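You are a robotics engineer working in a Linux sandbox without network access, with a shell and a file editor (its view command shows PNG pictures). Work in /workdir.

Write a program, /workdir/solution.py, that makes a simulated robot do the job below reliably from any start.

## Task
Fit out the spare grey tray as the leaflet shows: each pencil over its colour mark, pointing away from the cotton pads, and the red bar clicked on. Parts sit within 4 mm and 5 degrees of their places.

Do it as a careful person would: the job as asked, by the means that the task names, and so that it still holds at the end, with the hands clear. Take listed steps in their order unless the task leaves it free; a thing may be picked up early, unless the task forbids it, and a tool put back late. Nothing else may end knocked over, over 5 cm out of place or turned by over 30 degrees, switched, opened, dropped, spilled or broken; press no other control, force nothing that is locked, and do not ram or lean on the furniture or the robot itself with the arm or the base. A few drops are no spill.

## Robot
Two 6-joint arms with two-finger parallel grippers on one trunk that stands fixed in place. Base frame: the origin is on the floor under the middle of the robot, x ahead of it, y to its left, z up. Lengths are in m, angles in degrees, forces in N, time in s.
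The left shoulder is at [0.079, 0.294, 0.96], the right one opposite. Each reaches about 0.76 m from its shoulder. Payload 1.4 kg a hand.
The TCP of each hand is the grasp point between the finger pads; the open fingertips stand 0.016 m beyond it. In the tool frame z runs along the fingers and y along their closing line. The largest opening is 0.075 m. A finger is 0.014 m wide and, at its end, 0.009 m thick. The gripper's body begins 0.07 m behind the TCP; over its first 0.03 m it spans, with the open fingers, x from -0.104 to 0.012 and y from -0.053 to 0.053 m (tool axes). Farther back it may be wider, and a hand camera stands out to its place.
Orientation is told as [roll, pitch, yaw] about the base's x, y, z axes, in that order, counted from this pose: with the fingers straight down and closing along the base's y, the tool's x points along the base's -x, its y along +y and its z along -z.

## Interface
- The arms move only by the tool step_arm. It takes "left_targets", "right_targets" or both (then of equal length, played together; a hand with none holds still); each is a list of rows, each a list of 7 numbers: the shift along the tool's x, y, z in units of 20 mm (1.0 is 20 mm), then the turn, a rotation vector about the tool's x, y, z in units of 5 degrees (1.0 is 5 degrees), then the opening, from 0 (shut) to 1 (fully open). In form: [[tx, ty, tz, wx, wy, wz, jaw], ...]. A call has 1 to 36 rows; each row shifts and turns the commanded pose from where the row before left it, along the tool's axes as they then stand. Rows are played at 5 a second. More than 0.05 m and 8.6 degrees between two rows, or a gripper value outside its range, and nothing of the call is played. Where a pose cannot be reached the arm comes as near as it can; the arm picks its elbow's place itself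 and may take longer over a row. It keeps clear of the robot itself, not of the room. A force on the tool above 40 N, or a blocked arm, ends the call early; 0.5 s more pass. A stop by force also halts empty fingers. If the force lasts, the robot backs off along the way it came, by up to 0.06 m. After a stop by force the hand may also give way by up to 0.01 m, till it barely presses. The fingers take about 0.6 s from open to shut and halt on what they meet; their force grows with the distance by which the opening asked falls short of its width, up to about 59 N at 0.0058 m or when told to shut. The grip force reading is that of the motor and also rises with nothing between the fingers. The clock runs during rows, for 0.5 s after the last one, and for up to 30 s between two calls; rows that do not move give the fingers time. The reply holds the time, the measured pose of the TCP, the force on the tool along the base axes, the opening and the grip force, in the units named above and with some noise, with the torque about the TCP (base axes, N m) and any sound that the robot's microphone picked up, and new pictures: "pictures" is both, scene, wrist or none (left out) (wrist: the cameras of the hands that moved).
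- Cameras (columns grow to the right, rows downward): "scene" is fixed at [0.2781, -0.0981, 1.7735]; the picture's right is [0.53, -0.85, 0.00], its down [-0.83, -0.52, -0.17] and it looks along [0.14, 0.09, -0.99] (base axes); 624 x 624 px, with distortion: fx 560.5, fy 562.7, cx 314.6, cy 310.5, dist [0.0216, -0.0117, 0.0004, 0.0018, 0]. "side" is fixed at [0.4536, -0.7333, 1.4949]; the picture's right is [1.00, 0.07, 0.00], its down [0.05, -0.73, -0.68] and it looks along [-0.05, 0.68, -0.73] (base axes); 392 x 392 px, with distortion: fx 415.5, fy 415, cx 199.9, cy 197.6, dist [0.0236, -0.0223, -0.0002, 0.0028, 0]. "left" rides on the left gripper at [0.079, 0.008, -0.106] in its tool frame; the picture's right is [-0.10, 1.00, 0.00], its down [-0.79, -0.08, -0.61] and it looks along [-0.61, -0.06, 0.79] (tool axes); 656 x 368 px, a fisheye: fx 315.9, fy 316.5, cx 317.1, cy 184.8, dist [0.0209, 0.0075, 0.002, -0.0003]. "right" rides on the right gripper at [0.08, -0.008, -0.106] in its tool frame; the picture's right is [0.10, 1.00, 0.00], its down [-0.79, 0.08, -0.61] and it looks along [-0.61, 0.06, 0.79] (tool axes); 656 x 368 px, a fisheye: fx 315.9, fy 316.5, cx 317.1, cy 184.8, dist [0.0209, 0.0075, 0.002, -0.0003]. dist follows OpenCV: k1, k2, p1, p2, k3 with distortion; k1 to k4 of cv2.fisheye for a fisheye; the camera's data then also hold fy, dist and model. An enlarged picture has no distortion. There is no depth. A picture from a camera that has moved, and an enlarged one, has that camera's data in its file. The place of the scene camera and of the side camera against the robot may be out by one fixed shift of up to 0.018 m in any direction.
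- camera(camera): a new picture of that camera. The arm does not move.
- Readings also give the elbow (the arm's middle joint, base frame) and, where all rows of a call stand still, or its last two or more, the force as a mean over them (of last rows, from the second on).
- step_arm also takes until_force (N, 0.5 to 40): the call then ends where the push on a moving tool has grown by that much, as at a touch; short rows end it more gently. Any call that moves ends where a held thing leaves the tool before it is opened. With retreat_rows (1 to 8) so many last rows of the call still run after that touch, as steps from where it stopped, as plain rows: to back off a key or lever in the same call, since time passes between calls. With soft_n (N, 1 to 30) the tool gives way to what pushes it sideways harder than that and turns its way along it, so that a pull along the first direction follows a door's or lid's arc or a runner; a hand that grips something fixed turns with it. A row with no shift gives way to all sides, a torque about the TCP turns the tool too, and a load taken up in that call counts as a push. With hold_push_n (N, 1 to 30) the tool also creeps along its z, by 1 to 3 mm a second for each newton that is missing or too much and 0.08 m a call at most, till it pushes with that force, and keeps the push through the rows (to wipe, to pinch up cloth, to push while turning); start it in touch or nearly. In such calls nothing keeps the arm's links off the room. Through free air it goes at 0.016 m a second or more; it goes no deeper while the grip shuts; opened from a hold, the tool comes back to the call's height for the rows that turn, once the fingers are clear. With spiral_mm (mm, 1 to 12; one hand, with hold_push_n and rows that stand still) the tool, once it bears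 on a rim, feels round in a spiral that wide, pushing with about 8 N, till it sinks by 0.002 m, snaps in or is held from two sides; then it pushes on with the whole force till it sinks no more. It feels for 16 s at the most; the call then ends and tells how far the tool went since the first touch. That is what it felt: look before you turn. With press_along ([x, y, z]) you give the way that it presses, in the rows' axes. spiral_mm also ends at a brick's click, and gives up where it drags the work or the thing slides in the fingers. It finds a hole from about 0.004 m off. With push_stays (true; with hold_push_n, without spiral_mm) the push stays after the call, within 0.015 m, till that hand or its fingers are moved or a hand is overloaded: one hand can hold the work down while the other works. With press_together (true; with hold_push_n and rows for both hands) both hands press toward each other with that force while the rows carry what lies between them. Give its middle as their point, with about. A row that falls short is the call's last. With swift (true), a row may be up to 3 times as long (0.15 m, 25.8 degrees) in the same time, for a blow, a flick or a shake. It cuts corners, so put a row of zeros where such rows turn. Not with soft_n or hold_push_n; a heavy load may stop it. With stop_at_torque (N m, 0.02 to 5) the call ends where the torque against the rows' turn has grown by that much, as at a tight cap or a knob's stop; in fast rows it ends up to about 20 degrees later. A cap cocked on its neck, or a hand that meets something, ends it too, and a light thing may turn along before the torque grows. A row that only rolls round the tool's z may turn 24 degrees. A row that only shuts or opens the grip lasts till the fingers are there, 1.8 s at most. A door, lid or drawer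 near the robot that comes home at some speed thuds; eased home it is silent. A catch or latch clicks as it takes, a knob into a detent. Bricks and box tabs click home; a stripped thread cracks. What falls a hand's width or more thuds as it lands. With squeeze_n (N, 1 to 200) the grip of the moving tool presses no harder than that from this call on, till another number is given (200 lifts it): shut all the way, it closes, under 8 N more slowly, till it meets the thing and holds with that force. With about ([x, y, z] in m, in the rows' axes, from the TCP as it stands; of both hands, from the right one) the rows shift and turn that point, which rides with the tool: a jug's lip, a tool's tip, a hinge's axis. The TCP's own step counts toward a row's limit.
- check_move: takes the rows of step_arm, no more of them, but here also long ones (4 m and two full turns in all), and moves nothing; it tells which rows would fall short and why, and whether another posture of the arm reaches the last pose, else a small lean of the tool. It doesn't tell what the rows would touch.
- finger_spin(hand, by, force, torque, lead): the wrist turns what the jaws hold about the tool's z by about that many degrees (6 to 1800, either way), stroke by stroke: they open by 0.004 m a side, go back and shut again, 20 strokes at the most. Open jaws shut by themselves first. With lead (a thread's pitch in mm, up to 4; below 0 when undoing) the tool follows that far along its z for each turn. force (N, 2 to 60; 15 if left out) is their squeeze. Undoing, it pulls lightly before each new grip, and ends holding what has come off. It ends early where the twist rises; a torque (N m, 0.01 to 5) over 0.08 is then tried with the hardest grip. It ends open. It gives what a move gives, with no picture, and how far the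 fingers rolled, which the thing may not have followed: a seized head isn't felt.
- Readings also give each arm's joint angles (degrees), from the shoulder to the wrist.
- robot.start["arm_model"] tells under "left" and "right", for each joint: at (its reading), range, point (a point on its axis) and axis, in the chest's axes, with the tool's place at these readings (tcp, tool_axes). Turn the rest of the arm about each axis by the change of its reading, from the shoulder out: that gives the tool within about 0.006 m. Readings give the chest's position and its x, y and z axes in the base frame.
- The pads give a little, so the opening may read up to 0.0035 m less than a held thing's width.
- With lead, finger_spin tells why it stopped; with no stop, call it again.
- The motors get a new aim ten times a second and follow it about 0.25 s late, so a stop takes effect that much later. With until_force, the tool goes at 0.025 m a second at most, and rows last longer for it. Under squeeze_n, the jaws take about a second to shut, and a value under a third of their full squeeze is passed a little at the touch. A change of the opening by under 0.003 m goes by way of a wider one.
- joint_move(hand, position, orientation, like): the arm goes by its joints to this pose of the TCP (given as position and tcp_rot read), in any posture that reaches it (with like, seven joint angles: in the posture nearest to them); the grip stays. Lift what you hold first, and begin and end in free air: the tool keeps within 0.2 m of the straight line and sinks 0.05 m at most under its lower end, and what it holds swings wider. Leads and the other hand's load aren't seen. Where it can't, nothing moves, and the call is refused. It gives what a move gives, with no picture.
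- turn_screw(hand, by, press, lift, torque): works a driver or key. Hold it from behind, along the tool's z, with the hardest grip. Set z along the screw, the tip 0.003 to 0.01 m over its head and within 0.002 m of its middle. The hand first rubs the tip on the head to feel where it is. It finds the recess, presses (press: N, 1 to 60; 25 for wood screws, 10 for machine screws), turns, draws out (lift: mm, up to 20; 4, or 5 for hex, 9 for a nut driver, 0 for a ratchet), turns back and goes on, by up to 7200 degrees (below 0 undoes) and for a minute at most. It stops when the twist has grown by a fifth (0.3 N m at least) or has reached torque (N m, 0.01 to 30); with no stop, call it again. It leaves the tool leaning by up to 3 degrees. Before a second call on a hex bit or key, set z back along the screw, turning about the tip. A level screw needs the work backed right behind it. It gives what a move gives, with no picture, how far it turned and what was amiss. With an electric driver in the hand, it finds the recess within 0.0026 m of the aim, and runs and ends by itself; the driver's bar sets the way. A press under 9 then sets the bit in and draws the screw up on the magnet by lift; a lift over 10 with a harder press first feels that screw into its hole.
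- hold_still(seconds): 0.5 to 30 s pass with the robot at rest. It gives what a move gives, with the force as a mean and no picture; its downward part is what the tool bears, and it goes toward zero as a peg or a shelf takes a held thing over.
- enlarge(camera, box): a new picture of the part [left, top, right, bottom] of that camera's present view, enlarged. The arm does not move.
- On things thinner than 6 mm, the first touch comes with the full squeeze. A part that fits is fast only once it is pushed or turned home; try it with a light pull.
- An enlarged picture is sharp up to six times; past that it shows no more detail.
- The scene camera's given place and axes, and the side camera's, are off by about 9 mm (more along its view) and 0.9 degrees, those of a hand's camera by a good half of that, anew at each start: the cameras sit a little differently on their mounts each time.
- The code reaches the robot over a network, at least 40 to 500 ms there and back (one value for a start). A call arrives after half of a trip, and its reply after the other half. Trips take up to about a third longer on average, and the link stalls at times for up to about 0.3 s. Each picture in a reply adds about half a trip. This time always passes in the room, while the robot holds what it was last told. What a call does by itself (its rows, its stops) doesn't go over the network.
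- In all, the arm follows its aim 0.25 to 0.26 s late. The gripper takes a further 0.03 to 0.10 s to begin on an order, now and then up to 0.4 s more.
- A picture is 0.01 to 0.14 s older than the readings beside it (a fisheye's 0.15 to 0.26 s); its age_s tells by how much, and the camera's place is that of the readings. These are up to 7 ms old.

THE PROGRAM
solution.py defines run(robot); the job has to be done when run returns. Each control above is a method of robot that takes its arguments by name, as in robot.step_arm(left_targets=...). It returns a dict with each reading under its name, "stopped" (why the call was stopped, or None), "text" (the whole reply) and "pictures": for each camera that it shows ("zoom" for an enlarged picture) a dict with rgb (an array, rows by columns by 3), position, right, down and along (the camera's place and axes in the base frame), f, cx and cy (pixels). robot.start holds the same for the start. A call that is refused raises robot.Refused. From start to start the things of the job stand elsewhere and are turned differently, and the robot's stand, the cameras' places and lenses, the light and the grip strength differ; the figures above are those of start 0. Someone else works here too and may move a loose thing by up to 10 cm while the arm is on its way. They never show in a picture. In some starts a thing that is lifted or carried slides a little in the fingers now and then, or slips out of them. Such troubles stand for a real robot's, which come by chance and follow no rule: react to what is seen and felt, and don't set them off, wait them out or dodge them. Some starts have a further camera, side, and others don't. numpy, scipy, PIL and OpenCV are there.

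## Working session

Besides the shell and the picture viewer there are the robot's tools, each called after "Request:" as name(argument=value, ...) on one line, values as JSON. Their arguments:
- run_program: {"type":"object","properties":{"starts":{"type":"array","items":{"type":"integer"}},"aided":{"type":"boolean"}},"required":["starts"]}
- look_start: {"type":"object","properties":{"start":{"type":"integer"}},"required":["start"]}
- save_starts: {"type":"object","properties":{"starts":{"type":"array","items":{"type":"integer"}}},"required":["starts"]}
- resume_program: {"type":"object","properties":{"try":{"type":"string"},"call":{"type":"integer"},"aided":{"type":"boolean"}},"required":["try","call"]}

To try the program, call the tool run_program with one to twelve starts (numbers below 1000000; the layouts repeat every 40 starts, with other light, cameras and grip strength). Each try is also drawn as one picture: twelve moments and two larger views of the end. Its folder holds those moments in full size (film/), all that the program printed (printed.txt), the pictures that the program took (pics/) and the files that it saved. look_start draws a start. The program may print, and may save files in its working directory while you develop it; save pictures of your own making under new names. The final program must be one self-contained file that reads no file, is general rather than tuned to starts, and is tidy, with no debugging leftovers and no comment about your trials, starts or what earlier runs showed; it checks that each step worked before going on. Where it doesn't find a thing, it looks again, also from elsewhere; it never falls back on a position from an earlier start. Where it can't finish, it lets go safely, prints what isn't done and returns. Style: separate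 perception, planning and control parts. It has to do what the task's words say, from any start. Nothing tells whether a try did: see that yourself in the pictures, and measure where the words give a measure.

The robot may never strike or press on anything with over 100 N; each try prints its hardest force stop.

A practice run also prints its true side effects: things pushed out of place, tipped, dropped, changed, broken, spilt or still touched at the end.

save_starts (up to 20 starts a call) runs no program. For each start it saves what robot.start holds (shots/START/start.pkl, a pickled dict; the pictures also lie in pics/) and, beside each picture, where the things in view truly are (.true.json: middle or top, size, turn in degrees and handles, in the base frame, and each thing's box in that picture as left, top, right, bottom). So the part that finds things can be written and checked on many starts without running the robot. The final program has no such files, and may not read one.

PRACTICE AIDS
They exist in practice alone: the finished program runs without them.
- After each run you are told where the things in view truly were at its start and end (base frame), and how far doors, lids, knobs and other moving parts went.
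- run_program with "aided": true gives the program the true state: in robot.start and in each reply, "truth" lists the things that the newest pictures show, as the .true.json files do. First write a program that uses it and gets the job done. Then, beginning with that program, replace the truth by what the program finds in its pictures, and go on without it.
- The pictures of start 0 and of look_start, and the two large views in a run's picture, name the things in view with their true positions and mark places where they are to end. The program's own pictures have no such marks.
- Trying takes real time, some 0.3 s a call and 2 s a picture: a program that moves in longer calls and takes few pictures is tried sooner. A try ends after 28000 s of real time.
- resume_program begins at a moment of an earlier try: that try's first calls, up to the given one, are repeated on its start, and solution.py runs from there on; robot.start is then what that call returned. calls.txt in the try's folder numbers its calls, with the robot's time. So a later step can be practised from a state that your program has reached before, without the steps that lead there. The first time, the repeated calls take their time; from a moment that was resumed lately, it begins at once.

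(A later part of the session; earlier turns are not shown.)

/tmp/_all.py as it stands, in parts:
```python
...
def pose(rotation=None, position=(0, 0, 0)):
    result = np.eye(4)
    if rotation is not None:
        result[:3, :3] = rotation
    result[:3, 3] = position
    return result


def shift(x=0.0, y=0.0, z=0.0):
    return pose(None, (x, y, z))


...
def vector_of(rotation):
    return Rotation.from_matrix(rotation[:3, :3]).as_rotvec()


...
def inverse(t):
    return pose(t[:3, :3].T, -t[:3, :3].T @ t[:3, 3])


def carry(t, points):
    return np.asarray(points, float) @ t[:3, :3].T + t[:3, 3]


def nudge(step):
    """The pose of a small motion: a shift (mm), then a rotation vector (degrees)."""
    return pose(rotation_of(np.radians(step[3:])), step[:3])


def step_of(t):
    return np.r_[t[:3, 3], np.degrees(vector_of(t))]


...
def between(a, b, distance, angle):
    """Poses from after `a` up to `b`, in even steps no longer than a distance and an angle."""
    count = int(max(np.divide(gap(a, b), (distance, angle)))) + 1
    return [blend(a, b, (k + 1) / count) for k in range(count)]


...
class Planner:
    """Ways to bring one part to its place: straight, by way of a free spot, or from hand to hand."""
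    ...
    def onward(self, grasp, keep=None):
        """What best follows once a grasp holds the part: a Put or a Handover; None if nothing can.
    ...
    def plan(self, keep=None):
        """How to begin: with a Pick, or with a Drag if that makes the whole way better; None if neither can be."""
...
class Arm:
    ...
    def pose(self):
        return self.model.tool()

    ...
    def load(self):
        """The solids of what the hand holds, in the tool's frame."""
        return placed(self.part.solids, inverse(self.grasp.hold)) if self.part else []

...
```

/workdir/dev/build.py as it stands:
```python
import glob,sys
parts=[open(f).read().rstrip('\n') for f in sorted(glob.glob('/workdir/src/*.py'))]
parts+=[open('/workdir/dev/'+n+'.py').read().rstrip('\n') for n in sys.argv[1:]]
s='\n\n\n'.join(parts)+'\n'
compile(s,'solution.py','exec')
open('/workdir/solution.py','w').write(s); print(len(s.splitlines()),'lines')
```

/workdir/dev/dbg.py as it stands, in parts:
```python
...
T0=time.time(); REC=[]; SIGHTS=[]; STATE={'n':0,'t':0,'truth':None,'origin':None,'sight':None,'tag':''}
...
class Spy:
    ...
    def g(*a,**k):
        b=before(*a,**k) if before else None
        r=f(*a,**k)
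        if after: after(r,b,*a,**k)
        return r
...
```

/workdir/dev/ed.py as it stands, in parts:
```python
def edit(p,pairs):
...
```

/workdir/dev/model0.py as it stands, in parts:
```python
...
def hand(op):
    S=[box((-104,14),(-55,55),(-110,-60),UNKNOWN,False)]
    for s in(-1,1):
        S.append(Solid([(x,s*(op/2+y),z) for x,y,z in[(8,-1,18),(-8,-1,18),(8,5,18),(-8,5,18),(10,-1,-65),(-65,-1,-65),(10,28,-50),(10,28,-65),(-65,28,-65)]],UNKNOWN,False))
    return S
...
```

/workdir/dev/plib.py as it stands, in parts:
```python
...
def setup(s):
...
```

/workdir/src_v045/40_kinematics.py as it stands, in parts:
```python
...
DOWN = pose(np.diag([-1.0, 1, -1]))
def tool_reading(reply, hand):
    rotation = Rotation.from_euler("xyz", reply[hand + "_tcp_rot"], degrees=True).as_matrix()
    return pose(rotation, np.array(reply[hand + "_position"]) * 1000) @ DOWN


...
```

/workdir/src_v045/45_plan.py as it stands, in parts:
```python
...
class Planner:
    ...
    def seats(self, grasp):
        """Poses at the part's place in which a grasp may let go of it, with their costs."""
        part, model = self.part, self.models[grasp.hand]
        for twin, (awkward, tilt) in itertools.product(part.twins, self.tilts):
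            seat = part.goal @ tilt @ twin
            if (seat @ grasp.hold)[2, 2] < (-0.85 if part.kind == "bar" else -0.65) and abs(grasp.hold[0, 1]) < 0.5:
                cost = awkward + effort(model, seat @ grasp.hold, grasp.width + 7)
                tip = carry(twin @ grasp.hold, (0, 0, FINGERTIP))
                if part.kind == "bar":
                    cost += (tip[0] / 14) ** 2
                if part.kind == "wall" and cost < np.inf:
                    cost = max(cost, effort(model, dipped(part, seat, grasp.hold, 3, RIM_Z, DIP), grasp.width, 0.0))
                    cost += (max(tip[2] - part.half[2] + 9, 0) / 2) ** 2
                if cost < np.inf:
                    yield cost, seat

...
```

```bash
cd /workdir && cat > dev/u9.py <<'EOF'
exec(open('/workdir/dev/plib.py').read())
def gd(g): return g.hand[0]+'%d'%np.degrees(np.arccos(np.clip(-g.hold[:3,2]@g.face[:3,2],-1,1)))+':'
def trace(W,M,p):
    txt=''
    for leg in range(4):
        P=Planner(W,M,p); k=P.plan()
        if k is None: txt+='NOPLAN'; break
        o=P.onward(k.grasp)
        txt+=gd(k.grasp)+"%.0f"%k.cost+'@%.0f'%carry(k.grasp.hold,(0,0,16))[0]
        if isinstance(o,Handover): txt+='H'; o=P.onward(o.grasp)
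        if o.final:
            d=inverse(p.goal)@o.place
            txt+='^%.0f'%(o.place[2,3]-p.goal[2,3]); break
        txt+='S'; p.pose=o.place
    return txt
for s in map(int,sys.argv[1:]):
    W,M,O=setup(s); out=[]; T0=time.time()
    for p in W.parts:
        if p.kind=='pencil':
            out.append(p.name[:2]+'('+trace(W,M,p)+')')
        p.pose=p.goal
    print(s,O[:2].round(),' '.join(out),'%.0fs'%(time.time()-T0),flush=True)
EOF
export OMP_NUM_THREADS=1 OPENBLAS_NUM_THREADS=1; cat dev/plib.py | head -40; python dev/build.py; (timeout 200 python dev/u9.py 36 0 2 4 6 8 10 12 > /tmp/a.txt 2>&1 &  timeout 200 python dev/u9.py 1 3 5 7 9 11 13 15 > /tmp/b.txt 2>&1; wait); cat /tmp/a.txt /tmp/b.txt; grep -n "def pencil_solids" -A22 src/20_model.py; grep -n "def rest_solids" -A22 src/20_model.py
```

```text
exec(open('/workdir/dev/lib.py').read())
def desc(W,p,g):
    h=g.hold; tip=carry(h,(0,0,16)); sg=1 if h[0,0]>0 else -1
    return '%s off%+d lean%+d'%(g.hand[0],tip[0]*sg,-np.degrees(np.arcsin(h[0,2]))*sg)
def setup(s):
    d,T=start(s); O=np.r_[tray_xy(T),748]; W=World(); M={}
    for h in('left','right'):
        K=Kinematics(d,h); M[h]=HandModel(K,shift(79,8,-106),K.solve(tool_reading(d,h))); M[h].begin(shift(*O))
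    rests=[t for t in T if tname(t)=='rest']
    for p in W.parts:
        if p.kind=='pencil': p.pose=shift(RACK_X[RACK.index(p.material)],RACK_Y,RACK_Z)@turn(Z_AXIS,90 if p.material in('turquoise','orange') else -90); continue
        t=rests.pop() if p.material=='rest' else [t for t in T if tname(t)==p.material][0]
        p.pose=W.resting(p,tpose(t,O)@turn(X_AXIS,90 if t['tilt']>60 else 0))
    return W,M,O
2715 lines
36 [ 256. -145.] pi(r0:4@30^15) pu(r0:2@30^8) bl(l10:3@-30^8) tu(r0:3@-30^11) gr(r10:3@30^11) ye(r0:5@30^15) or(r0:6@-30^15) re(r0:5@30^15) 44s
0 [356. -95.] pi(l10:4@-30^11) pu(l10:3@-30^8) bl(l10:3@-30^8) tu(l0:3@-30^5) gr(l0:2@-30^5) ye(l0:2@-30^5) or(l0:2@-30^8) re(l10:4@-60^15) 45s
2 [256. -95.] pi(l0:3@-30^15) pu(l0:2@-30^8) bl(l0:2@-30^8) tu(l0:4@-30^11) gr(l0:3@-30^11) ye(l10:5@-30^15) or(l10:5@-30^15) re(l10:5@-30^15) 48s
4 [306.  55.] pi(l0:3@-30^15) pu(l0:2@-30^8) bl(l0:2@-30^8) tu(l0:2@-30^8) gr(l0:2@-30^8) ye(l0:2@-30^8) or(l0:2@-30^11) re(l0:3@-30^15) 45s
1 [406. -45.] pi(l0:4@-30^11) pu(l0:2@-30^5) bl(l0:3@-30^5) tu(l0:2@-30^5) gr(l0:2@-30^8) ye(l0:2@-30^8) or(l0:2@-30^8) re(l10:4@-60^15) 29s
3 [306.  55.] pi(l0:3@-30^15) pu(l0:2@-30^8) bl(l0:2@-30^8) tu(l0:2@-30^8) gr(l0:2@-30^8) ye(l0:2@-30^8) or(l0:2@-30^11) re(l0:3@-30^15) 42s
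5 [356. -95.] pi(l10:4@-30^11) pu(l10:3@-30^8) bl(l10:3@-30^8) tu(l0:3@-30^5) gr(l0:2@-30^5) ye(l0:2@-30^5) or(l0:2@-30^8) re(l10:4@-60^15) 44s
7 [ 256. -145.] pi(r0:4@30^15) pu(r0:2@30^8) bl(l10:3@-30^8) tu(r0:3@-30^11) gr(r10:3@30^11) ye(r0:5@30^15) or(r0:6@-30^15) re(r0:5@30^15) 55s
110:def pencil_solids(colour):
111-    r = PENCIL_RADIUS
112-    return [rod(0, PAINT, (0, 0), (r, r), colour, 16),
113-            rod(0, (PAINT[1], 81), (0, 0), (r, 1.6), "cedar", 8),
114-            rod(0, (81, 87.3), (0, 0), (1.6, 0.3), colour, 8)]
115-
116-
117-def rest_solids():
118-    return notched((-66.3, 66.3), [mark_x(c) for c in COLOURS], 6.9, (-8.8, 8.8), (-3, 3), "rest")
119-
120-
121-def bar_solids():
122-    solids = [box((-73.5, 73.5), (-7, 7), (-3.1, -0.6), "bar"),
123-              box((-24, 24), (-4, 4), (-0.6, 11.4), "bar"),
124-              box((-58.7, 58.7), (-5, 5), (-9.3, -3.1), "bar")]
125-    return solids + [prism([(s * 73.5, -3.1), (s * 70.6, -3.1), (s * 70.6, -9.5), (s * 72.5, -11.4),
126-                            (s * 73.5, -11.4)], 1, (-7, 7), "bar") for s in (-1, 1)]
127-
128-
129-def finger_solids(opening, material="finger"):
130-    """The two fingers in the tool's frame."""
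131-    sections = [(FINGERTIP, 6.5, -6.5, 0.1, 2.95, 2.95), (-11.1, 6.4, -28.5, 0.78, 7.9, 4.0),
132-                (-50.0, 7.0, -65.7, 4.2, 24.0, 10.0)]
117:def rest_solids():
118-    return notched((-66.3, 66.3), [mark_x(c) for c in COLOURS], 6.9, (-8.8, 8.8), (-3, 3), "rest")
119-
120-
121-def bar_solids():
122-    solids = [box((-73.5, 73.5), (-7, 7), (-3.1, -0.6), "bar"),
123-              box((-24, 24), (-4, 4), (-0.6, 11.4), "bar"),
124-              box((-58.7, 58.7), (-5, 5), (-9.3, -3.1), "bar")]
125-    return solids + [prism([(s * 73.5, -3.1), (s * 70.6, -3.1), (s * 70.6, -9.5), (s * 72.5, -11.4),
126-                            (s * 73.5, -11.4)], 1, (-7, 7), "bar") for s in (-1, 1)]
127-
128-
129-def finger_solids(opening, material="finger"):
130-    """The two fingers in the tool's frame."""
131-    sections = [(FINGERTIP, 6.5, -6.5, 0.1, 2.95, 2.95), (-11.1, 6.4, -28.5, 0.78, 7.9, 4.0),
132-                (-50.0, 7.0, -65.7, 4.2, 24.0, 10.0)]
133-    return [Solid([(x, side * (opening / 2 + y), z) for z, front, back, inner, outer, rear in pair
134-                   for x, y in ((front, inner), (back, inner), (front, outer), (back, rear))], material)
135-            for side in (-1, 1) for pair in (sections[:2], sections[1:])]
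136-
137-
138-def hand_solids(opening):
139-    """The room that a hand takes up, in the tool's frame: its fingers, in steps from the tips, and all the rest."""
```

```bash
cd /workdir && cat > /tmp/e.py <<'EOF'
exec(open('dev/ed.py').read())
edit('src/45_plan.py',[("""                if part.kind == "bar":
                    cost += (tip[0] / 14) ** 2
""","""                if part.kind == "bar":
                    cost += (tip[0] / 14) ** 2
                if part.kind == "pencil":
                    cost += min(max(abs(tip[0]) - 35, 0) / 2, 7)
"""),
('''        """Poses at the part's place in which a grasp may let go of it, with their costs."""
''','''        """Poses at the part's place in which a grasp may let go of it, with their costs.

        A pencil is best held between the rests, where the fingers cannot tip up its neighbour.
        """
''')])
EOF
python /tmp/e.py; sed -n 138,156p runs/047_start30/calls.txt | cut -c1-330; cat runs/045_start30/printed.txt; ls dev; cat dev/err5.py; grep -n "BOARD_X\|DRAG_X\|TABLE_Z" src/20_model.py | head
```

```text
first pencil rest: stopped in row 4 (left hand): the arm was blocked (hand on something outside); the commanded pose is now the measured one
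first pencil rest: stopped in row 5 (left hand): the arm was blocked (hand on something outside); the commanded pose is now the measured one
first pencil rest: stopped in row 5 (left hand): the arm was blocked (hand on something outside); the commanded pose is now the measured one
first pencil rest: stopped in row 5 (left hand): the arm was blocked (hand on something outside); the commanded pose is now the measured one
first pencil rest: stopped in row 2 (left hand): the held thing left the tool; the commanded pose is now the measured one
first pencil rest: stopped in row 2 (left hand): the held thing left the tool; the commanded pose is now the measured one
Given up at: first pencil rest
Not done: first pencil rest, second pencil rest, pink pencil, purple pencil, blue pencil, turquoise pencil, green pencil, yellow pencil, orange pencil, red pencil, cotton pads, green eraser, pink eraser, red bar
b1.py
ba.py
base0.py
build.py
c1.py
dbg.py
ed.py
err.py
err2.py
err3.py
err4.py
err5.py
h1.py
j1.py
j2.py
lib.py
m1.py
m2.py
model0.py
n1.py
ov.py
p1.py
p2.py
p3.py
plib.py
q1.py
q2.py
q3.py
q4.py
q5.py
q6.py
q7.py
q8.py
q9.py
r1.py
r10.py
r11.py
r12.py
r13.py
r14.py
r17.sh
r2.py
r20.py
r21.py
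r22.py
r23.py
r24.py
r25.py
r26.py
r3.py
r4.py
r5.py
r6.py
r7.py
r8.py
r9.py
replay.py
rlib.py
s1.py
s2.py
s3.py
sum.sh
svlib.py
t1.py
t10.py
t11.py
t12.py
t13.py
t14.py
t15.py
t16.py
t17.py
t18.py
t19.py
t2.py
t20.py
t21.py
t22.py
t23.py
t24.py
t25.py
t26.py
t27.py
t28.py
t29.py
t3.py
t30.py
t31.py
t32.py
t33.py
t34.py
t35.py
t36.py
t37.py
t4.py
t40.py
t41.py
t42.py
t43.py
t44.py
t5.py
t50.py
t51.py
t52.py
t53.py
t54.py
t55.py
t6.py
t7.py
t8.py
t9.py
tl.py
tray.py
u1.py
u2.py
u3.py
u4.py
u5.py
u6.py
u7.py
u8.py
u9.py
unused.py
x1.py
x2.py
x3.py
x4.py
x5.py
x6.py
x7.py
x8.py
x9.py
xb.py
xc.py
xp.py
xs.py
xs2.py
def close(J):
    P=J.world.parts
    p=max(P[1:3],key=lambda p:abs(p.pose[2,1])+p.pose[0,3]/1000)
    J.persist(p.name,functools.partial(J.fitter.fit,p),TRIES)
Job.close=close
TRIES=2
wrapm(Arm,'_push',lambda r,b,A,f,c:pr('      lead',len(c),f1(err(A.command,tool_reading(A.reply,A.hand))),'at',f1(carry(A.pose,(0,0,16)))))
_an=Arm.anchor
def anchor(A):
    pr('      anchor at',f1(carry(A.pose,(0,0,16))) if hasattr(A.model,'base') else '',f1(A.reply[A.hand+'_position']*np.array(1000)),f1(A.reply[A.hand+'_wrist_force'])); _an(A)
Arm.anchor=anchor
25:BOARD_X, BOARD_Y, TABLE_Z = (-85, 255), (-305, 375), -8.0
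27:DRAG_X, DRAG_Y = (-95, 305), (-385, 530)
61:    solids = [box(BOARD_X, BOARD_Y, (TABLE_Z, 0), "wood"),
62:              box(WORK_X, (-400, 600), (-40, TABLE_Z), "table", False)]
98:    return [box((-400, 700), (-700, 900), (-60, TABLE_Z), "table", False),
99:            prism([(345, TABLE_Z), (520, 327), (600, 327), (600, TABLE_Z)], 1, (-450, 420), UNKNOWN, False)]
```

```bash
cd /workdir && wc -l runs/047_start30/calls.txt runs/045_start30/calls.txt; sed -n 136,158p runs/047_start30/calls.txt | cut -c1-260; head -c 600 runs/047_start30/calls.txt; ls runs/045_start30 runs/045_start30/film; cat dev/x9.py | head -50; grep -n "hold_push" runs/045_start30/calls.txt | cut -c1-200 | head -60
```

```text
  87 runs/047_start30/calls.txt
 243 runs/045_start30/calls.txt
 330 total
1 1.2 s joint_move
2 4.4 s step_arm
3 5.2 s joint_move
4 10.6 s step_arm
5 10.7 s camera
6 13.1 s enlarge
7 13.2 s enlarge
8 13.3 s enlarge
9 13.5 s enlarge
10 13.6 s enlarge
11 13.8 s enlarge
12 38.5 s step_arm
13 42.3 s step_arm
14 43.1 s step_arm
15 47.6 s step_arm
16 48.4 s step_arm
17 50.8 s step_arm
18 51.6 s step_arm
19 54.8 s step_arm
20 55.5 s step_arm
21 59.0 s step_arm
22 59.8 s step_arm
23 64.4 s step_arm
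24 68.9 s step_arm
25 73.4 s step_arm
26 76.7 s step_arm
27 77.5 s step_arm
28 82.3 s step_arm
29 83.1 s step_arm
30 86.3 s step_arm
31 87.1 s step_arm
32 90.3 s step_arm
33 91.1 runs/045_start30:
calls.txt
film
film.png
pics
printed.txt
solution.py

runs/045_start30/film:
00_0s.png
01_41s.png
02_72s.png
03_104s.png
04_131s.png
05_196s.png
06_273s.png
07_331s.png
08_399s.png
09_542s.png
10_666s.png
11_808s.png
def run(robot):
    np.set_printoptions(precision=1,suppress=True,linewidth=200)
    out=open('out.txt','w')
    W=World(); C=Crew(robot,W)
    for a in C.arms.values(): a.anchor()
    C.swing_aside(C.arms['left'])
    A=C.arms['right']; K=A.kinematics
    def go(q,n=None):
        q=np.array(q,float); a=K.solve(A.command); n=n or int(np.abs(q-a).max()/5)+1
        cmds=[A.command]
        for j in np.linspace(a,q,n+1)[1:]: cmds+=between(cmds[-1],K.forward(j),48,8.4)
        rows=[A._row(c) for c in cmds[1:]]; rows+= [A._row(A.command)]*2
        chk=robot.check_move(right_targets=rows[:36])['text'].replace('\n',' | ')[:200]
        for f in range(0,len(rows),36): r=robot.step_arm(right_targets=rows[f:f+36])
        A._note(r); b=A.model.joints
        print(q,'lag',q-b,'z %.0f'%K.forward(b)[2,3],r['right_wrist_force'],r['right_wrist_torque'],r['stopped'],[v for k,v in r.items() if 'reach' in k],chk,file=out,flush=True)
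    for sh,el in((40,60),(50,45),(55,38),(60,38),(64,42),(67,42)):
        for w in (65,72,78,84,78,70):
            go((33,sh,el,w,97,-23))
    go((33,40,60,70,97,-23))
```

View /workdir/runs/045_start30/film.png

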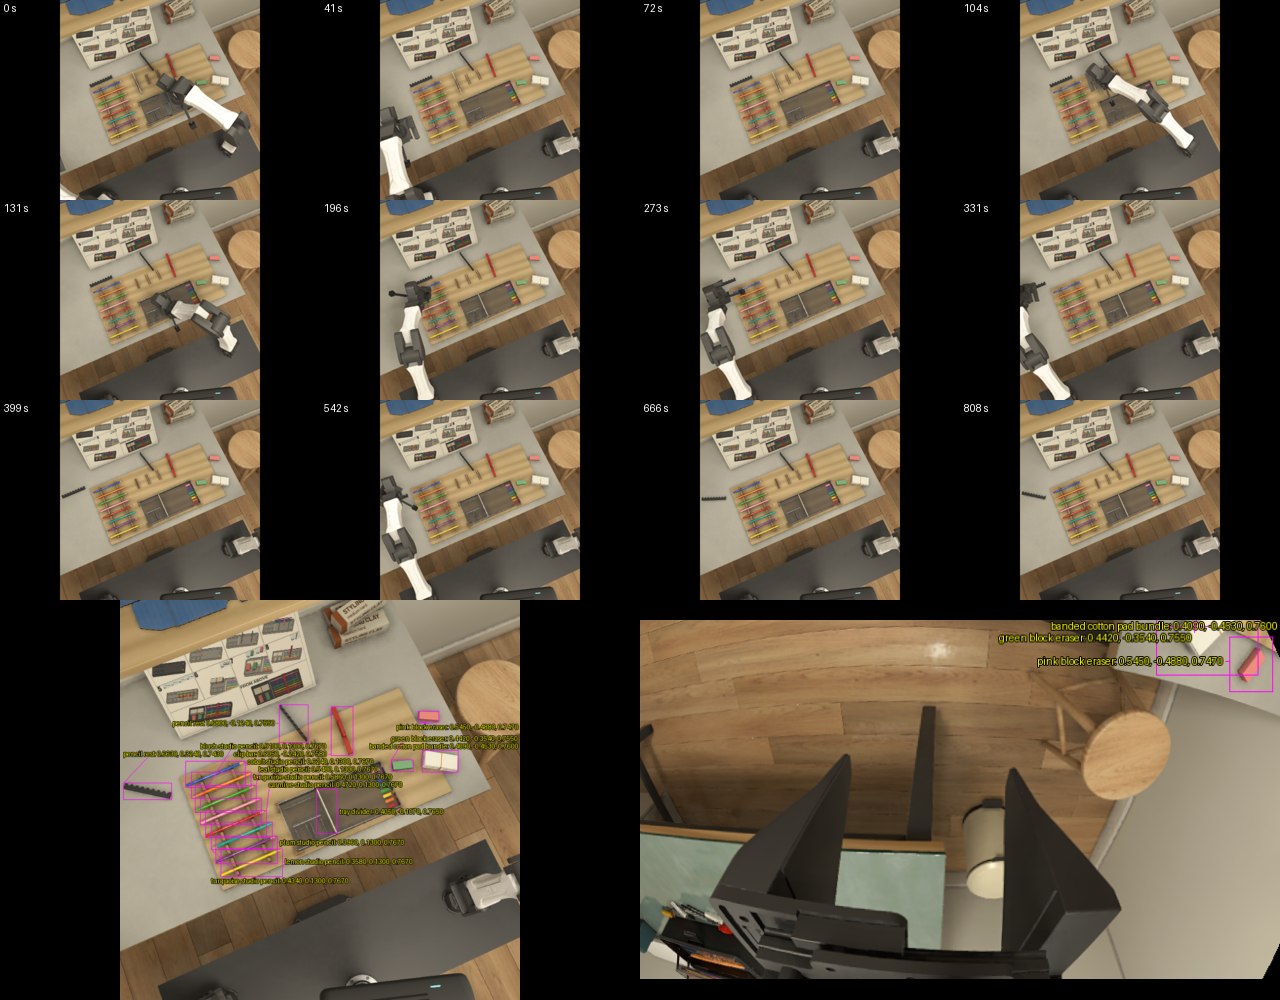

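```bash
cd /workdir && sed -n 38,60p runs/047_start30/calls.txt; sed -n 1,200p dev/dbg.py | head -120
```

```text
38 124.9 s step_arm
39 129.6 s step_arm
40 130.4 s step_arm
41 141.4 s step_arm
42 143.4 s step_arm
43 144.6 s step_arm
44 147.2 s step_arm
45 148.8 s step_arm
46 150.6 s step_arm
47 152.2 s step_arm
48 154.2 s step_arm
49 155.0 s joint_move
50 156.2 s step_arm
51 157.6 s step_arm
52 159.8 s step_arm
53 161.2 s step_arm
54 166.2 s step_arm
55 170.7 s step_arm
56 170.7 s camera
57 171.4 s enlarge
58 171.5 s enlarge
59 171.7 s enlarge
60 171.8 s enlarge
import pickle,time,traceback
np.set_printoptions(precision=1,suppress=True,linewidth=170)
T0=time.time(); REC=[]; SIGHTS=[]; STATE={'n':0,'t':0,'truth':None,'origin':None,'sight':None,'tag':''}
def pr(*a): print('[%d %.0f]'%(STATE['n'],STATE['t']),*a,file=open('out.txt','a'))
def f1(v): return '('+' '.join('%.1f'%x for x in v)+')'
class Spy:
    def __init__(s,r):
        s.r=r; s.start=r.start; s.Refused=r.Refused; REC.append(('start',{},s.strip(r.start)))
        for t in s.things(r.start):
            if t['name']=='tray divider': STATE['origin']=np.array(t['centre'])*1000-[175,120,13]
    @staticmethod
    def things(x):
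        t=x.get('truth') or []
        return t.get('things',[]) if isinstance(t,dict) else t
    @staticmethod
    def strip(x):
        x=dict(x); x['pictures']={k:{a:b for a,b in v.items() if a!='rgb'} for k,v in x.get('pictures',{}).items()}; return x
    def __getattr__(s,n):
        def f(**k):
            x=getattr(s.r,n)(**k); STATE['n']+=1; STATE['t']=x.get('time_s',STATE['t']); REC.append((n,k,s.strip(x)))
            if x.get('pictures'):
                STATE['truth']=s.things(x)
                for t in STATE['truth']:
                    if t['name']=='spare grey tray': STATE['origin']=np.r_[np.array(t['centre'][:2])*1000,748]
            if x.get('stopped'): pr('STOPPED',x['stopped'])
            extra=[q for q in x if not q.startswith(('left_','right_','chest')) and q not in('stopped','text','time_s','pictures','truth','taken','stops so far') and 'times;' not in q and 'joints allow' not in q]
            if extra: pr('EXTRA',[(q,x[q]) for q in extra])
            if 'hold_push_n' in k: pr('    push',*[(f1(np.array(x[h+'_position'])*1000),f1(x[h+'_tcp_rot']),f1(x[h+'_wrist_force'])) for h in('left','right') if h+'_targets' in k][0])
            return x
        return f
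NAMES={'red':'carmine','orange':'tangerine','yellow':'lemon','green':'leaf','turquoise':'turquoise','blue':'cobalt','purple':'plum','pink':'blush','divider':'divider','rest':'rest','pads':'cotton','green eraser':'green block','pink eraser':'pink block','bar':'clip bar'}
def true_off(part,P):
    if STATE['origin'] is None: return ''
    c=[(np.array(t['centre'])*1000-STATE['origin']-P[:3,3],t) for t in STATE['truth'] or [] if NAMES[part.material] in t['name'] and 'centre' in t]
    if not c: return ''
    e,t=min(c,key=lambda q:np.linalg.norm(q[0]))
    return 'TRUE-est '+f1(e)+' tilt %d h%d'%(t['tilt'],round(1000*(t['foot_top_z'][1]-t['foot_top_z'][0])))
def overlay(view,fits,name):
    im=np.clip((view.rgb/255.)**.75*255,0,255).astype(np.uint8); im=cv2.resize(im,None,fx=1.5,fy=1.5,interpolation=cv2.INTER_CUBIC)
    for f,P,c in fits:
        k=0
        for o in getattr(f,'outlines',[]):
            m=f.matched[k:k+len(o.points)];k+=len(o.points)
            for p,ok in zip(view.project(carry(P,o.points)),m):
                q=((p+.5)*1.5-.5)*16; cv2.circle(im,(int(q[0]),int(q[1])),16,c if ok else (255,0,255),-1,cv2.LINE_AA,4)
    cv2.putText(im,name,(5,18),0,.6,(255,255,255),1); cv2.imwrite('o%03d.jpg'%STATE['n'],im[...,::-1],[1,85])
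def wrapm(cls,name,after=None,before=None):
    f=getattr(cls,name); static=isinstance(cls.__dict__[name],staticmethod)
    def g(*a,**k):
        b=before(*a,**k) if before else None
        r=f(*a,**k)
        if after: after(r,b,*a,**k)
        return r
    setattr(cls,name,staticmethod(g) if static else g)
def err(a,b): return np.r_[(a-b)[:3,3],np.degrees(vector_of(a@inverse(b)))]
def gdesc(g):
    h=g.hold; tip=carry(h,(0,0,16)); return '%s tip%s z%s w%.1f'%(g.hand[0],f1(tip),f1(h[:3,2]*10),g.width)
_sight=sight
def sight(view,part,guesses,*a,**k):
    s=_sight(view,part,guesses,*a,**k); STATE.setdefault('sights',[]).append((s,guesses[0][0])); return s
_Fit=Fit
class Fit(_Fit):
    def __init__(s,*a,**k): _Fit.__init__(s,*a,**k); STATE['fit']=s
_Sighting=Sighting
class Sighting(_Sighting):
    def __init__(s,*a,**k): _Sighting.__init__(s,*a,**k); s.fit=STATE['fit']; s.count=s.fit.count
_Fix=CameraFix
class CameraFix(_Fix):
    def __init__(s,*a,**k): _Fix.__init__(s,*a,**k); s.fit=STATE['fit']; STATE.setdefault('fixes',[]).append(s)
def snap(L,v,tag,part,**more):
    w=L.world
    SIGHTS.append(dict(tag=tag,n=v.n,pose=v.pose,tool=v.tool,opening=v.opening,hand=v.side,part=w.parts.index(part),parts=[(p.pose,p.seated,p.fitted) for p in w.parts],**more)); STATE['sights']=[]
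def b_look(L,arm,*a): STATE['fixes']=[]; return arm.pose
def a_look(v,b,L,arm,*a,**k):
    fix=v.fix=max(STATE['fixes'],key=lambda f:f.share); v.n=STATE['n']; v.tool=arm.pose; v.opening=arm.opening; v.side=arm.hand
    pr(' look',arm.hand[0],'%.2f'%fix.share,fix.count,('' if v.fixed else 'UNFIXED')+(' MULTI' if len(STATE['fixes'])>1 else ''),f1((arm.pose-b)[:3,3]),'open %.1f'%arm.opening)
    overlay(v,[(fix.fit,np.eye(4),(0,255,255))],'look')
def a_sight(tag,getpart):
    def f(r,b,L,v,*a,**k):
        part=getpart(*a); ok=r is not None and r is not False and getattr(r,'likely',True)
        if not STATE['sights']: return pr(' ',tag,part.name,'nothing FAILED')
        s,g=STATE['sights'][-1] if ok else STATE['sights'][0]
        pr(' ',tag,part.name,'sh %.2f n %d g %.2f'%(s.share,s.count,s.mean_gain),'d',f1(step_of(inverse(g)@s.pose)),('' if s.likely else 'UNSURE') if ok else 'FAILED','WIDE' if len(STATE['sights'])>1 else '',true_off(part,s.pose))
        overlay(v,[(v.fix.fit,np.eye(4),(0,255,255)),(s.fit,s.fit.pose,(0,255,0))],tag+' '+part.name)
    return f
wrapm(Lookout,'look',a_look,b_look)
wrapm(Lookout,'track',a_sight('track',lambda p:p),lambda L,v,p:snap(L,v,'track',p))
wrapm(Lookout,'in_hand',a_sight('in_hand',lambda A:A.part),lambda L,v,A:snap(L,v,'in_hand',A.part,hold=A.grasp.hold))
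wrapm(Lookout,'offered',a_sight('offered',lambda A,w:A.part),lambda L,v,A,w:snap(L,v,'offered',A.part,hold=A.grasp.hold,where=w,gopen=A.opening))
wrapm(Lookout,'in_place',a_sight('in_place',lambda p,*a:p),lambda L,v,p,*a:snap(L,v,'in_place',p))
wrapm(Lookout,'locate',lambda r,b,L,s,parts:[pr('  located',p.name,None if p.pose is None else f1(step_of(p.pose)),p.seated) for p in parts if not p.seated or len(parts)<5])
wrapm(Lookout,'survey',lambda r,b,L,c:pr('survey',c,r is not None and f1(step_of(L.board))))
wrapm(Planner,'plan',lambda r,b,*a:pr('  plan',*(('%.1f'%r.cost,gdesc(r.grasp),'open %.0f'%r.opening if isinstance(r,Pick) else 'DRAG '+f1(r.shifts[-1])+str(len(r.shifts)),'swing '+f1(step_of(inverse(a[0].part.pose)@r.tool@inverse(r.grasp.hold))[3:])) if r else [None])))
wrapm(Arm,'creep',lambda r,b,A,*t:pr('   creep',f1(err(A.pose,t[-1])),'F',f1(A.reply[A.hand+'_wrist_force'])))
for _n in ('click','drag'): wrapm(Arm,_n,lambda r,b,A,f,*s:pr('   press',f,f1(err(A.pose,b)),A.part and f1(step_of(A.part_pose)),repr(A.heard)),lambda A,f,*s:A.pose)
wrapm(Arm,'set_jaw',lambda r,b,A,o,**k:o<75 and pr('   jaw %.1f -> %.1f'%(o,A.opening),A.reply[A.hand+'_grip_force'],f1((A.pose-b)[:3,3])),lambda A,o,**k:A.pose)
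wrapm(Fitter,'fit',None,lambda J,p:pr('=====',p.name,'r%.0f'%(time.time()-T0),*[f1(inverse(m.base)[:3,3]) for m in J.crew.models.values()]))
PLANS={}
def dump_plan(P,*a):
    PLANS[STATE['n']]=dict(part=P.world.parts.index(P.part),parts=[(p.pose,p.seated,p.fitted,[tuple(g) for g in p.tried]) for p in P.world.parts],models={h:{k:copy.deepcopy(v) for k,v in m.__dict__.items() if k!='kinematics'} for h,m in P.models.items()},arg=[tuple(x) for x in a[:1] if x])
wrapm(Planner,'__init__',lambda r,b,P,*a:dump_plan(P))
wrapm(Fitter,'lower',None,lambda A,t:pr('  lower',f1(step_of(inverse(A.part.goal)@t))))
wrapm(Fitter,'hand_over',None,lambda J,A,m:pr('  HANDOVER',f1(step_of(m.place)),gdesc(m.grasp)))
wrapm(Fitter,'nest',None,lambda J,A,t:pr('  nest',f1(step_of(inverse(A.part.goal)@t))))
wrapm(Part,'seen_at',lambda r,b,p,t:pr('  SEEN',p.name,p.fitted,t is not None and f1(step_of(inverse(p.goal)@p.upright(t))),t is not None and true_off(p,p.goal).replace('-est','')))
wrapm(Fitter,'free_hands',None,lambda J:pr('  free_hands'))
wrapm(Scout,'review',None,lambda J:pr('===== review'))
wrapm(Scout,'calibrate',lambda r,b,J,h:pr('mount',f1(step_of(inverse(J.crew.models[h].lens)@J.crew.models[h].mount)),'off',f1(J.crew.models[h].state[2])))
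_print=print
_run=run
def run(robot):
    globals()['print']=lambda *a,**k:_print(*a,**k) if k else pr('PRINT',*a)
    try: _run(Spy(robot))
    except Exception: pr('CRASH',traceback.format_exc())
    pr('END r%.0f'%(time.time()-T0)); pickle.dump(REC,open('rec.pkl','wb')); pickle.dump(SIGHTS,open('sights.pkl','wb')); pickle.dump(PLANS,open('plans.pkl','wb'))
wrapm(Scout,'study',lambda r,b,S,p:pr('  STUDY',p.name,r,p.pose is not None and f1(step_of(p.pose)),p.pose is not None and true_off(p,p.pose)))
wrapm(Scout,'search',None,lambda S,p:pr('  SEARCH',p.name))
```

```bash
cd /workdir && cat > /tmp/c.py <<'EOF'
exec(open('/workdir/dev/lib.py').read())
import pickle
REC=pickle.load(open('/workdir/runs/047_start30/rec.pkl','rb'))
cmd=None
for n,(name,k,x) in enumerate(REC[:44]):
    if name=='joint_move' and k['hand']=='left':
        cmd=pose(Rotation.from_euler('xyz',k['orientation'],degrees=True).as_matrix(),np.array(k['position'])*1000)@inverse(DOWN)
    if name=='step_arm' and 'left_targets' in k:
        for r in k['left_targets']: cmd=cmd@nudge(np.r_[np.array(r[:3])*20,np.array(r[3:6])*5])
print(cmd.round(4).tolist()); print(tool_reading(REC[43][2],'left').round(3)); print(REC[43][2]['text'])
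for n in range(43,49): print(REC[n][2]['left_joint angles'],REC[n][2]['left_wrist_torque'])
EOF
python /tmp/c.py; sed -n 1,120p src/40_kinematics.py
```

```text
[[0.4814, 0.7547, 0.4457, 678.3976], [0.8749, -0.383, -0.2965, 159.4993], [-0.0531, 0.5326, -0.8447, 729.1895], [0.0, 0.0, 0.0, 1.0]]
[[  0.48   0.74   0.47 684.9 ]
 [  0.88  -0.38  -0.29 160.2 ]
 [ -0.04   0.55  -0.83 743.7 ]
 [  0.     0.     0.     1.  ]]
time_s: 144.6
left_position: [0.6849, 0.1602, 0.7437]
left_tcp_rot: [33.6, -2.3, -118.7]
left_wrist_force: [-4.3, 0.8, 2.3]
left_wrist_torque: [0.03, 0.06, 0.01]
left_opening: 0.0007
left_grip_force: 0.0
left_joint angles: [13.8, 71.2, 0.0, 55.6, 20.9, 79.9, -101.3]
left_elbow: [0.3227, 0.2359, 1.0472]
right_position: [0.0584, -0.557, 1.0095]
right_tcp_rot: [-0.4, 0.1, -90.0]
right_wrist_force: [0.4, -0.6, 0.5]
right_wrist_torque: [0.01, -0.02, 0.01]
right_opening: 0.0751
right_grip_force: 0.0
right_joint angles: [-90.1, 6.7, 0.0, 90.8, 82.7, 90.4, -0.1]
right_elbow: [0.0592, -0.3512, 1.2213]
left joints allow a turn about the tool's z of: [10.0, -50.0]
chest position: [0.0, 0.0002, 0.96]
chest axes: [[1.0, 0.0, 0.0], [0.0, 1.0, 0.0], [0.0, 0.0, 1.0]]
[13.8, 71.2, 0.0, 55.6, 20.9, 79.9, -101.3] [0.03, 0.06, 0.01]
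[13.8, 72.6, 0.0, 54.8, 18.3, 79.9, -101.3] [-0.04, 0.02, 0.03]
[12.1, 77.3, 0.0, 45.0, 23.6, 77.8, -103.4] [-0.05, -0.04, 0.04]
[9.2, 77.8, 0.0, 43.5, 25.5, 76.8, -105.3] [-0.02, -0.06, 0.04]
[7.3, 76.3, 0.0, 47.3, 22.7, 75.7, -107.1] [-0.08, -0.05, 0.01]
[5.0, 75.9, 0.0, 47.3, 23.1, 74.1, -109.1] [-0.03, -0.05, -0.03]
# ======================================================================
# Planning: arm kinematics, and the error between readings and the true hand
# ======================================================================

JOINTS = [0, 1, 3, 4, 5, 6]
DOWN = pose(np.diag([-1.0, 1, -1]))


def tool_reading(reply, hand):
    rotation = Rotation.from_euler("xyz", reply[hand + "_tcp_rot"], degrees=True).as_matrix()
    return pose(rotation, np.array(reply[hand + "_position"]) * 1000) @ DOWN


class Kinematics:
    """An arm in the base frame: a turning shoulder, three pitch joints, a swing and a roll."""

    ZERO = np.array([0.0, 0, 90, 0, 90, 0])

    def __init__(self, start, hand):
        model = start["arm_model"][hand]
        chest = shift(*np.array(start["chest position"]) * 1000)
        self.low, self.high = np.array(model["range"])[JOINTS].T
        self.points = carry(chest, np.array(model["point"])[JOINTS] * 1000)
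        self.axes = unit(np.array(model["axis"])[JOINTS])
        self.tool = chest @ pose(np.array(model["tool_axes"]).T, np.array(model["tcp"]) * 1000)
        self.points, axes, tool = self.chain(2 * self.ZERO - np.array(model["at"])[JOINTS])
        self.points[:, 1] = self.points[0, 1]
        self.axes, self.tool = np.round(axes), pose(np.round(tool[:3, :3]), tool[:3, 3])
        self.tool[1, 3] = self.points[0, 1]
        self.wrist = np.array([self.points[4, 0], self.points[0, 1], self.points[5, 2]])
        self.points[3, 2] = self.wrist[2]

    def chain(self, joints):
        """The joints' points and axes and the tool's pose."""
        t, points, axes = np.eye(4), [], []
        for point, axis, angle in zip(self.points, self.axes, np.radians(joints - self.ZERO)):
            points.append(carry(t, point))
            axes.append(t[:3, :3] @ axis)
            rotation = rotation_of(axis * angle)
            t = t @ pose(rotation, point - rotation @ point)
        return np.array(points), np.array(axes), t @ self.tool

    def forward(self, joints):
        return self.chain(joints)[2]

    def solve(self, target):
        """The joint angles for a pose, elbow up; the elbow is straight if the pose is too far."""
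        wrist = carry(target @ inverse(self.tool), self.wrist) - self.points[0]
        azimuth = heading(wrist)
        rotation = turn(Z_AXIS, -azimuth)[:3, :3] @ target[:3, :3] @ self.tool[:3, :3].T
        swing = math.asin(np.clip(rotation[1, 0], -1, 1))
        pitch = math.atan2(-rotation[2, 0], rotation[0, 0])
        roll = math.atan2(-rotation[1, 2], rotation[1, 1])
        shoulder, upper, fore = np.diff(self.points[:4], axis=0)
        link = self.wrist[0] - self.points[3, 0]
        out = math.hypot(*wrist[:2]) - shoulder[0] - link * math.cos(pitch)
        up = wrist[2] - shoulder[2] + link * math.sin(pitch)
        a, b = np.linalg.norm(upper), np.linalg.norm(fore)
        cosine = np.clip((out * out + up * up - a * a - b * b) / (2 * a * b), -1, 1)
        bend = math.acos(cosine)
        lean = math.atan2(out, up) - math.atan2(b * math.sin(bend), a + b * cosine)
        second = lean - math.atan2(upper[0], upper[2])
        third = lean + bend - math.atan2(fore[0], fore[2]) - second
        angles = np.degrees([0, second, third, pitch - second - third,
                             swing * self.axes[4, 2], roll * self.axes[5, 0]])
        angles[0] = azimuth * self.axes[0, 2]
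        return self.ZERO + wrap(angles)

    @staticmethod
    def _wrist_limit(joints):
        """The wrist bends the less far, the straighter the elbow is."""
        return 67.5 + 0.22 * joints[2]

    def slack(self, joints):
        """Degrees to the nearest joint limit or to the stretched elbow; negative if beyond."""
        return min((joints - self.low).min(), (self.high - joints).min(), (joints[2] - 26) / 2,
                   (self._wrist_limit(joints) - joints[3]) * 1.5)

    def within_limits(self, joints):
        joints = np.clip(joints, self.low + 0.5, self.high - 0.5)
        joints[2] = max(joints[2], 24)
        joints[3] = min(joints[3], self._wrist_limit(joints) + 1)
        return joints

    def jacobian(self, joints):
        """Small tool motions (tool frame) per degree of each joint."""
        points, axes, tool = self.chain(joints)
        return np.vstack([tool[:3, :3].T @ np.cross(axes, tool[:3, 3] - points).T * math.radians(1),
                          tool[:3, :3].T @ axes.T])

    def loads(self, joints):
        """The torques (N m) of the arm's own weight on its joints."""
        points, axes, tool = self.chain(joints)
        centres = np.array([(points[1] + points[2]) / 2, (points[2] + points[3]) / 2, points[4],
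                            carry(tool, (-40, 0, -110))])
        weights = 0.0098 * np.array([1.3, 1.0, 0.5, 0.9]) * (np.arange(6)[:, None] < [2, 3, 4, 6])
        levers = weights @ centres - weights.sum(1)[:, None] * points
        return levers[:, 0] * axes[:, 1] - levers[:, 1] * axes[:, 0]


class HandModel:
    """Where a hand truly is in the board's frame: a Kalman filter over the arm's errors.

    The rows of the state are the error of the arm's stand and of the camera's seat, and for each
    joint its offset, its give under load, its backlash, and a rest that fades as the arm moves.
    `lens` is the camera's given pose on the tool, `mount` its pose as found from the fingers.
    """

    SPREAD = np.array([[25, 25, 15, 1.2, 1.2, 1.5], [5, 5, 5, 0.8, 0.8, 0.8], [1.5] * 6,
                       [0.1, 0.2, 0.3, 0.6, 1.0, 1.0], [0.4] * 6, [0.15] * 6])
    BACKLASH = np.array([0.17, 0.10, 0.07, 0.07, 0.08, 0.06])
    SLIP = np.diag(np.r_[25, 25, 3, 0.2, 0.2, 3, np.zeros(30)]) ** 2
    NOISE = np.diag([0.15, 0.15, 0.15, 0.04, 0.04, 0.04]) ** 2

    def __init__(self, kinematics, lens, joints):
        self.kinematics, self.lens, self.mount = kinematics, lens, lens
        self.joints, self.play = joints, np.zeros(6)
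        self.foot = shift(*kinematics.points[0])
        self.begin(np.eye(4))
```

```bash
cd /workdir && cat > dev/y1.py <<'EOF'
FORCE,TILT=2,0
def run(robot):
    np.set_printoptions(precision=1,suppress=True,linewidth=200)
    cmd=np.array([[0.4814, 0.7547, 0.4457, 678.3976], [0.8749, -0.383, -0.2965, 159.4993], [-0.0531, 0.5326, -0.8447, 729.1895], [0.0, 0.0, 0.0, 1.0]])
    cmd[:3,:3]=Rotation.from_matrix(cmd[:3,:3]).as_matrix()
    now=start=tool_reading(robot.start,'left')
    def push(cmds):
        nonlocal cmd,now
        rows=[]; down=(-cmd[2,:3]).tolist()
        for c in cmds:
            s=step_of(inverse(cmd)@c); cmd=c; rows.append(np.r_[s[:3]/20,s[3:]/5,0].tolist())
        r=robot.step_arm(left_targets=rows,hold_push_n=FORCE,press_along=down)
        now=tool_reading(r,'left')
        print('at',carry(now,(0,0,16))-carry(start,(0,0,16)),'tilt',np.degrees(vector_of(now@inverse(start))),'lead',(cmd-now)[:3,3],np.degrees(vector_of(cmd@inverse(now))),np.array(r['left_wrist_force']),r['stopped'])
        return not r['stopped']
    push([cmd]*10)
    for d in [(0,35,0)]*4+[(-15,10,0)]*2+[(-20,0,0)]*6:
        if not push(between(cmd,shift(*d)@cmd,6,1.5)): break
EOF
python dev/build.py y1
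```

```text
2740 lines
```

Request:
resume_program(try="047_start30", call=43)

```text
start 30: the program ran to its end; ended at 163 s after 11 calls; force stops 0; side effects: none; picture: runs/048_start30/film.png
truly, at the start (base frame, m): tray divider middle [0.581, -0.025, 0.761], turned -90.0 degrees; pencil rest middle [0.68, -0.124, 0.755], turned -78.0 degrees; pencil rest middle [0.679, 0.156, 0.743], turned 1.0 degrees; carmine studio pencil middle [0.472, 0.13, 0.767], turned -90.0 degrees; tangerine studio pencil middle [0.586, 0.13, 0.767], turned 90.0 degrees; lemon studio pencil middle [0.358, 0.13, 0.767], turned -90.0 degrees; leaf studio pencil middle [0.548, 0.13, 0.767], turned -90.0 degrees; turquoise studio pencil middle [0.434, 0.13, 0.767], turned 90.0 degrees; cobalt studio pencil middle [0.624, 0.13, 0.767], turned -90.0 degrees; plum studio pencil middle [0.396, 0.13, 0.767], turned -90.0 degrees; blush studio pencil middle [0.51, 0.13, 0.767], turned -90.0 degrees; banded cotton pad bundle middle [0.409, -0.453, 0.76], turned 60.0 degrees; pink block eraser middle [0.545, -0.488, 0.747], turned -28.0 degrees; green block eraser middle [0.442, -0.354, 0.755], turned -17.0 degrees; clip bar middle [0.605, -0.242, 0.758], turned 85.0 degrees; spare grey tray middle [0.406, -0.145, 0.763], turned -90.0 degrees
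truly, at the end (base frame, m): tray divider middle [0.58, -0.024, 0.761], turned -90.0 degrees; pencil rest middle [0.679, -0.123, 0.755], turned -79.0 degrees; pencil rest middle [0.631, 0.289, 0.743], turned 35.0 degrees; carmine studio pencil middle [0.471, 0.131, 0.767], turned -90.0 degrees; tangerine studio pencil middle [0.585, 0.131, 0.767], turned 90.0 degrees; lemon studio pencil middle [0.357, 0.131, 0.767], turned -90.0 degrees; leaf studio pencil middle [0.547, 0.131, 0.767], turned -90.0 degrees; turquoise studio pencil middle [0.433, 0.131, 0.767], turned 90.0 degrees; cobalt studio pencil middle [0.609, 0.138, 0.771], turned -109.0 degrees; plum studio pencil middle [0.395, 0.131, 0.767], turned -90.0 degrees; blush studio pencil middle [0.509, 0.131, 0.767], turned -90.0 degrees; banded cotton pad bundle middle [0.409, -0.452, 0.76], turned 60.0 degrees; pink block eraser middle [0.545, -0.488, 0.747], turned -28.0 degrees; green block eraser middle [0.442, -0.353, 0.755], turned -17.0 degrees; clip bar middle [0.605, -0.241, 0.758], turned 86.0 degrees; pencil tray leaflet middle [0.86, -0.023, 0.873], turned -90.0 degrees
at [ 4.3 -0.9 -3.6] tilt [-0.4 -1.1  0. ] lead [-10.4   1.  -11.7] [ 0.5  2.8 -0.2] [-2.8  0.9  3.9] None
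at [12.4 21.6 -4.7] tilt [-1.3 -2.9 -1.3] lead [-18.1  13.1 -10.3] [1.4 4.7 1.1] [-2.7 -0.2  3.9] None
at [16.3 36.7 -4.3] tilt [-3.  -4.1 -3.1] lead [-22.   32.4 -10.4] [3.2 5.9 2.8] [ 3.6 -5.   2.1] None
at [22.1 86.2 -4.8] tilt [-1.8 -5.1 -2.4] lead [-27.5  18.3  -9.8] [1.9 6.8 2.2] [ 1.8 -0.4  2.9] None
at [ 24.1 124.6  -4.7] tilt [-0.9 -5.6 -2.3] lead [-29.3  15.1  -9.9] [1.1 7.3 2.1] [ 0.2 -0.6  3.4] None
at [ 15.1 137.4  -4.9] tilt [-0.5 -6.7 -2.2] lead [-35.1  12.4  -9.6] [0.7 8.5 2. ] [ 3.7 -1.8  3.3] None
at [  2.4 149.4  -4.8] tilt [-0.2 -7.2 -2.1] lead [-37.3  10.4  -9.6] [0.4 9.  1.9] [ 2.8 -1.6  4.3] None
at [-14.3 153.3  -5.6] tilt [ 0.1 -7.9 -1.9] lead [-40.4   6.7  -8.8] [0.  9.6 1.7] [ 3.5 -1.   4.7] None
at [-31.1 154.5  -5.5] tilt [ 0.3 -8.6 -1.8] lead [-43.5   5.5  -8.8] [-0.2 10.3  1.6] [ 3.7 -0.5  3.6] None
at [-49.  156.5  -5.9] tilt [ 0.5 -9.  -1.7] lead [-45.4   3.6  -8.3] [-0.4 10.8  1.5] [ 3.1 -0.4  3.4] None
at [-61.4 156.7  -2.3] tilt [  0.8 -10.9  -1.9] lead [-52.7   3.4 -11.6] [-0.6 12.7  1.7] [ 0.8 -0.3 -0.6] stopped in row 4 (left hand): the arm was blocked (hand on something outside); the commanded pose is now the measured one
```

```bash
cd /workdir && python - <<'EOF'
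s=open('dev/y1.py').read()
s=s.replace("r=robot.step_arm(left_targets=rows,hold_push_n=FORCE,press_along=down)","r=robot.step_arm(left_targets=rows)")
s=s.replace("push([cmd]*10)","push(between(cmd,shift(-4,0,-8)@cmd,3,1.5))")
s=s.replace("[(0,35,0)]*4+[(-15,10,0)]*2+[(-20,0,0)]*6","[(0,35,0)]*5+[(-20,0,0)]*8")
open('dev/y2.py','w').write(s)
EOF
python dev/build.py y2
```

```text
2740 lines
```

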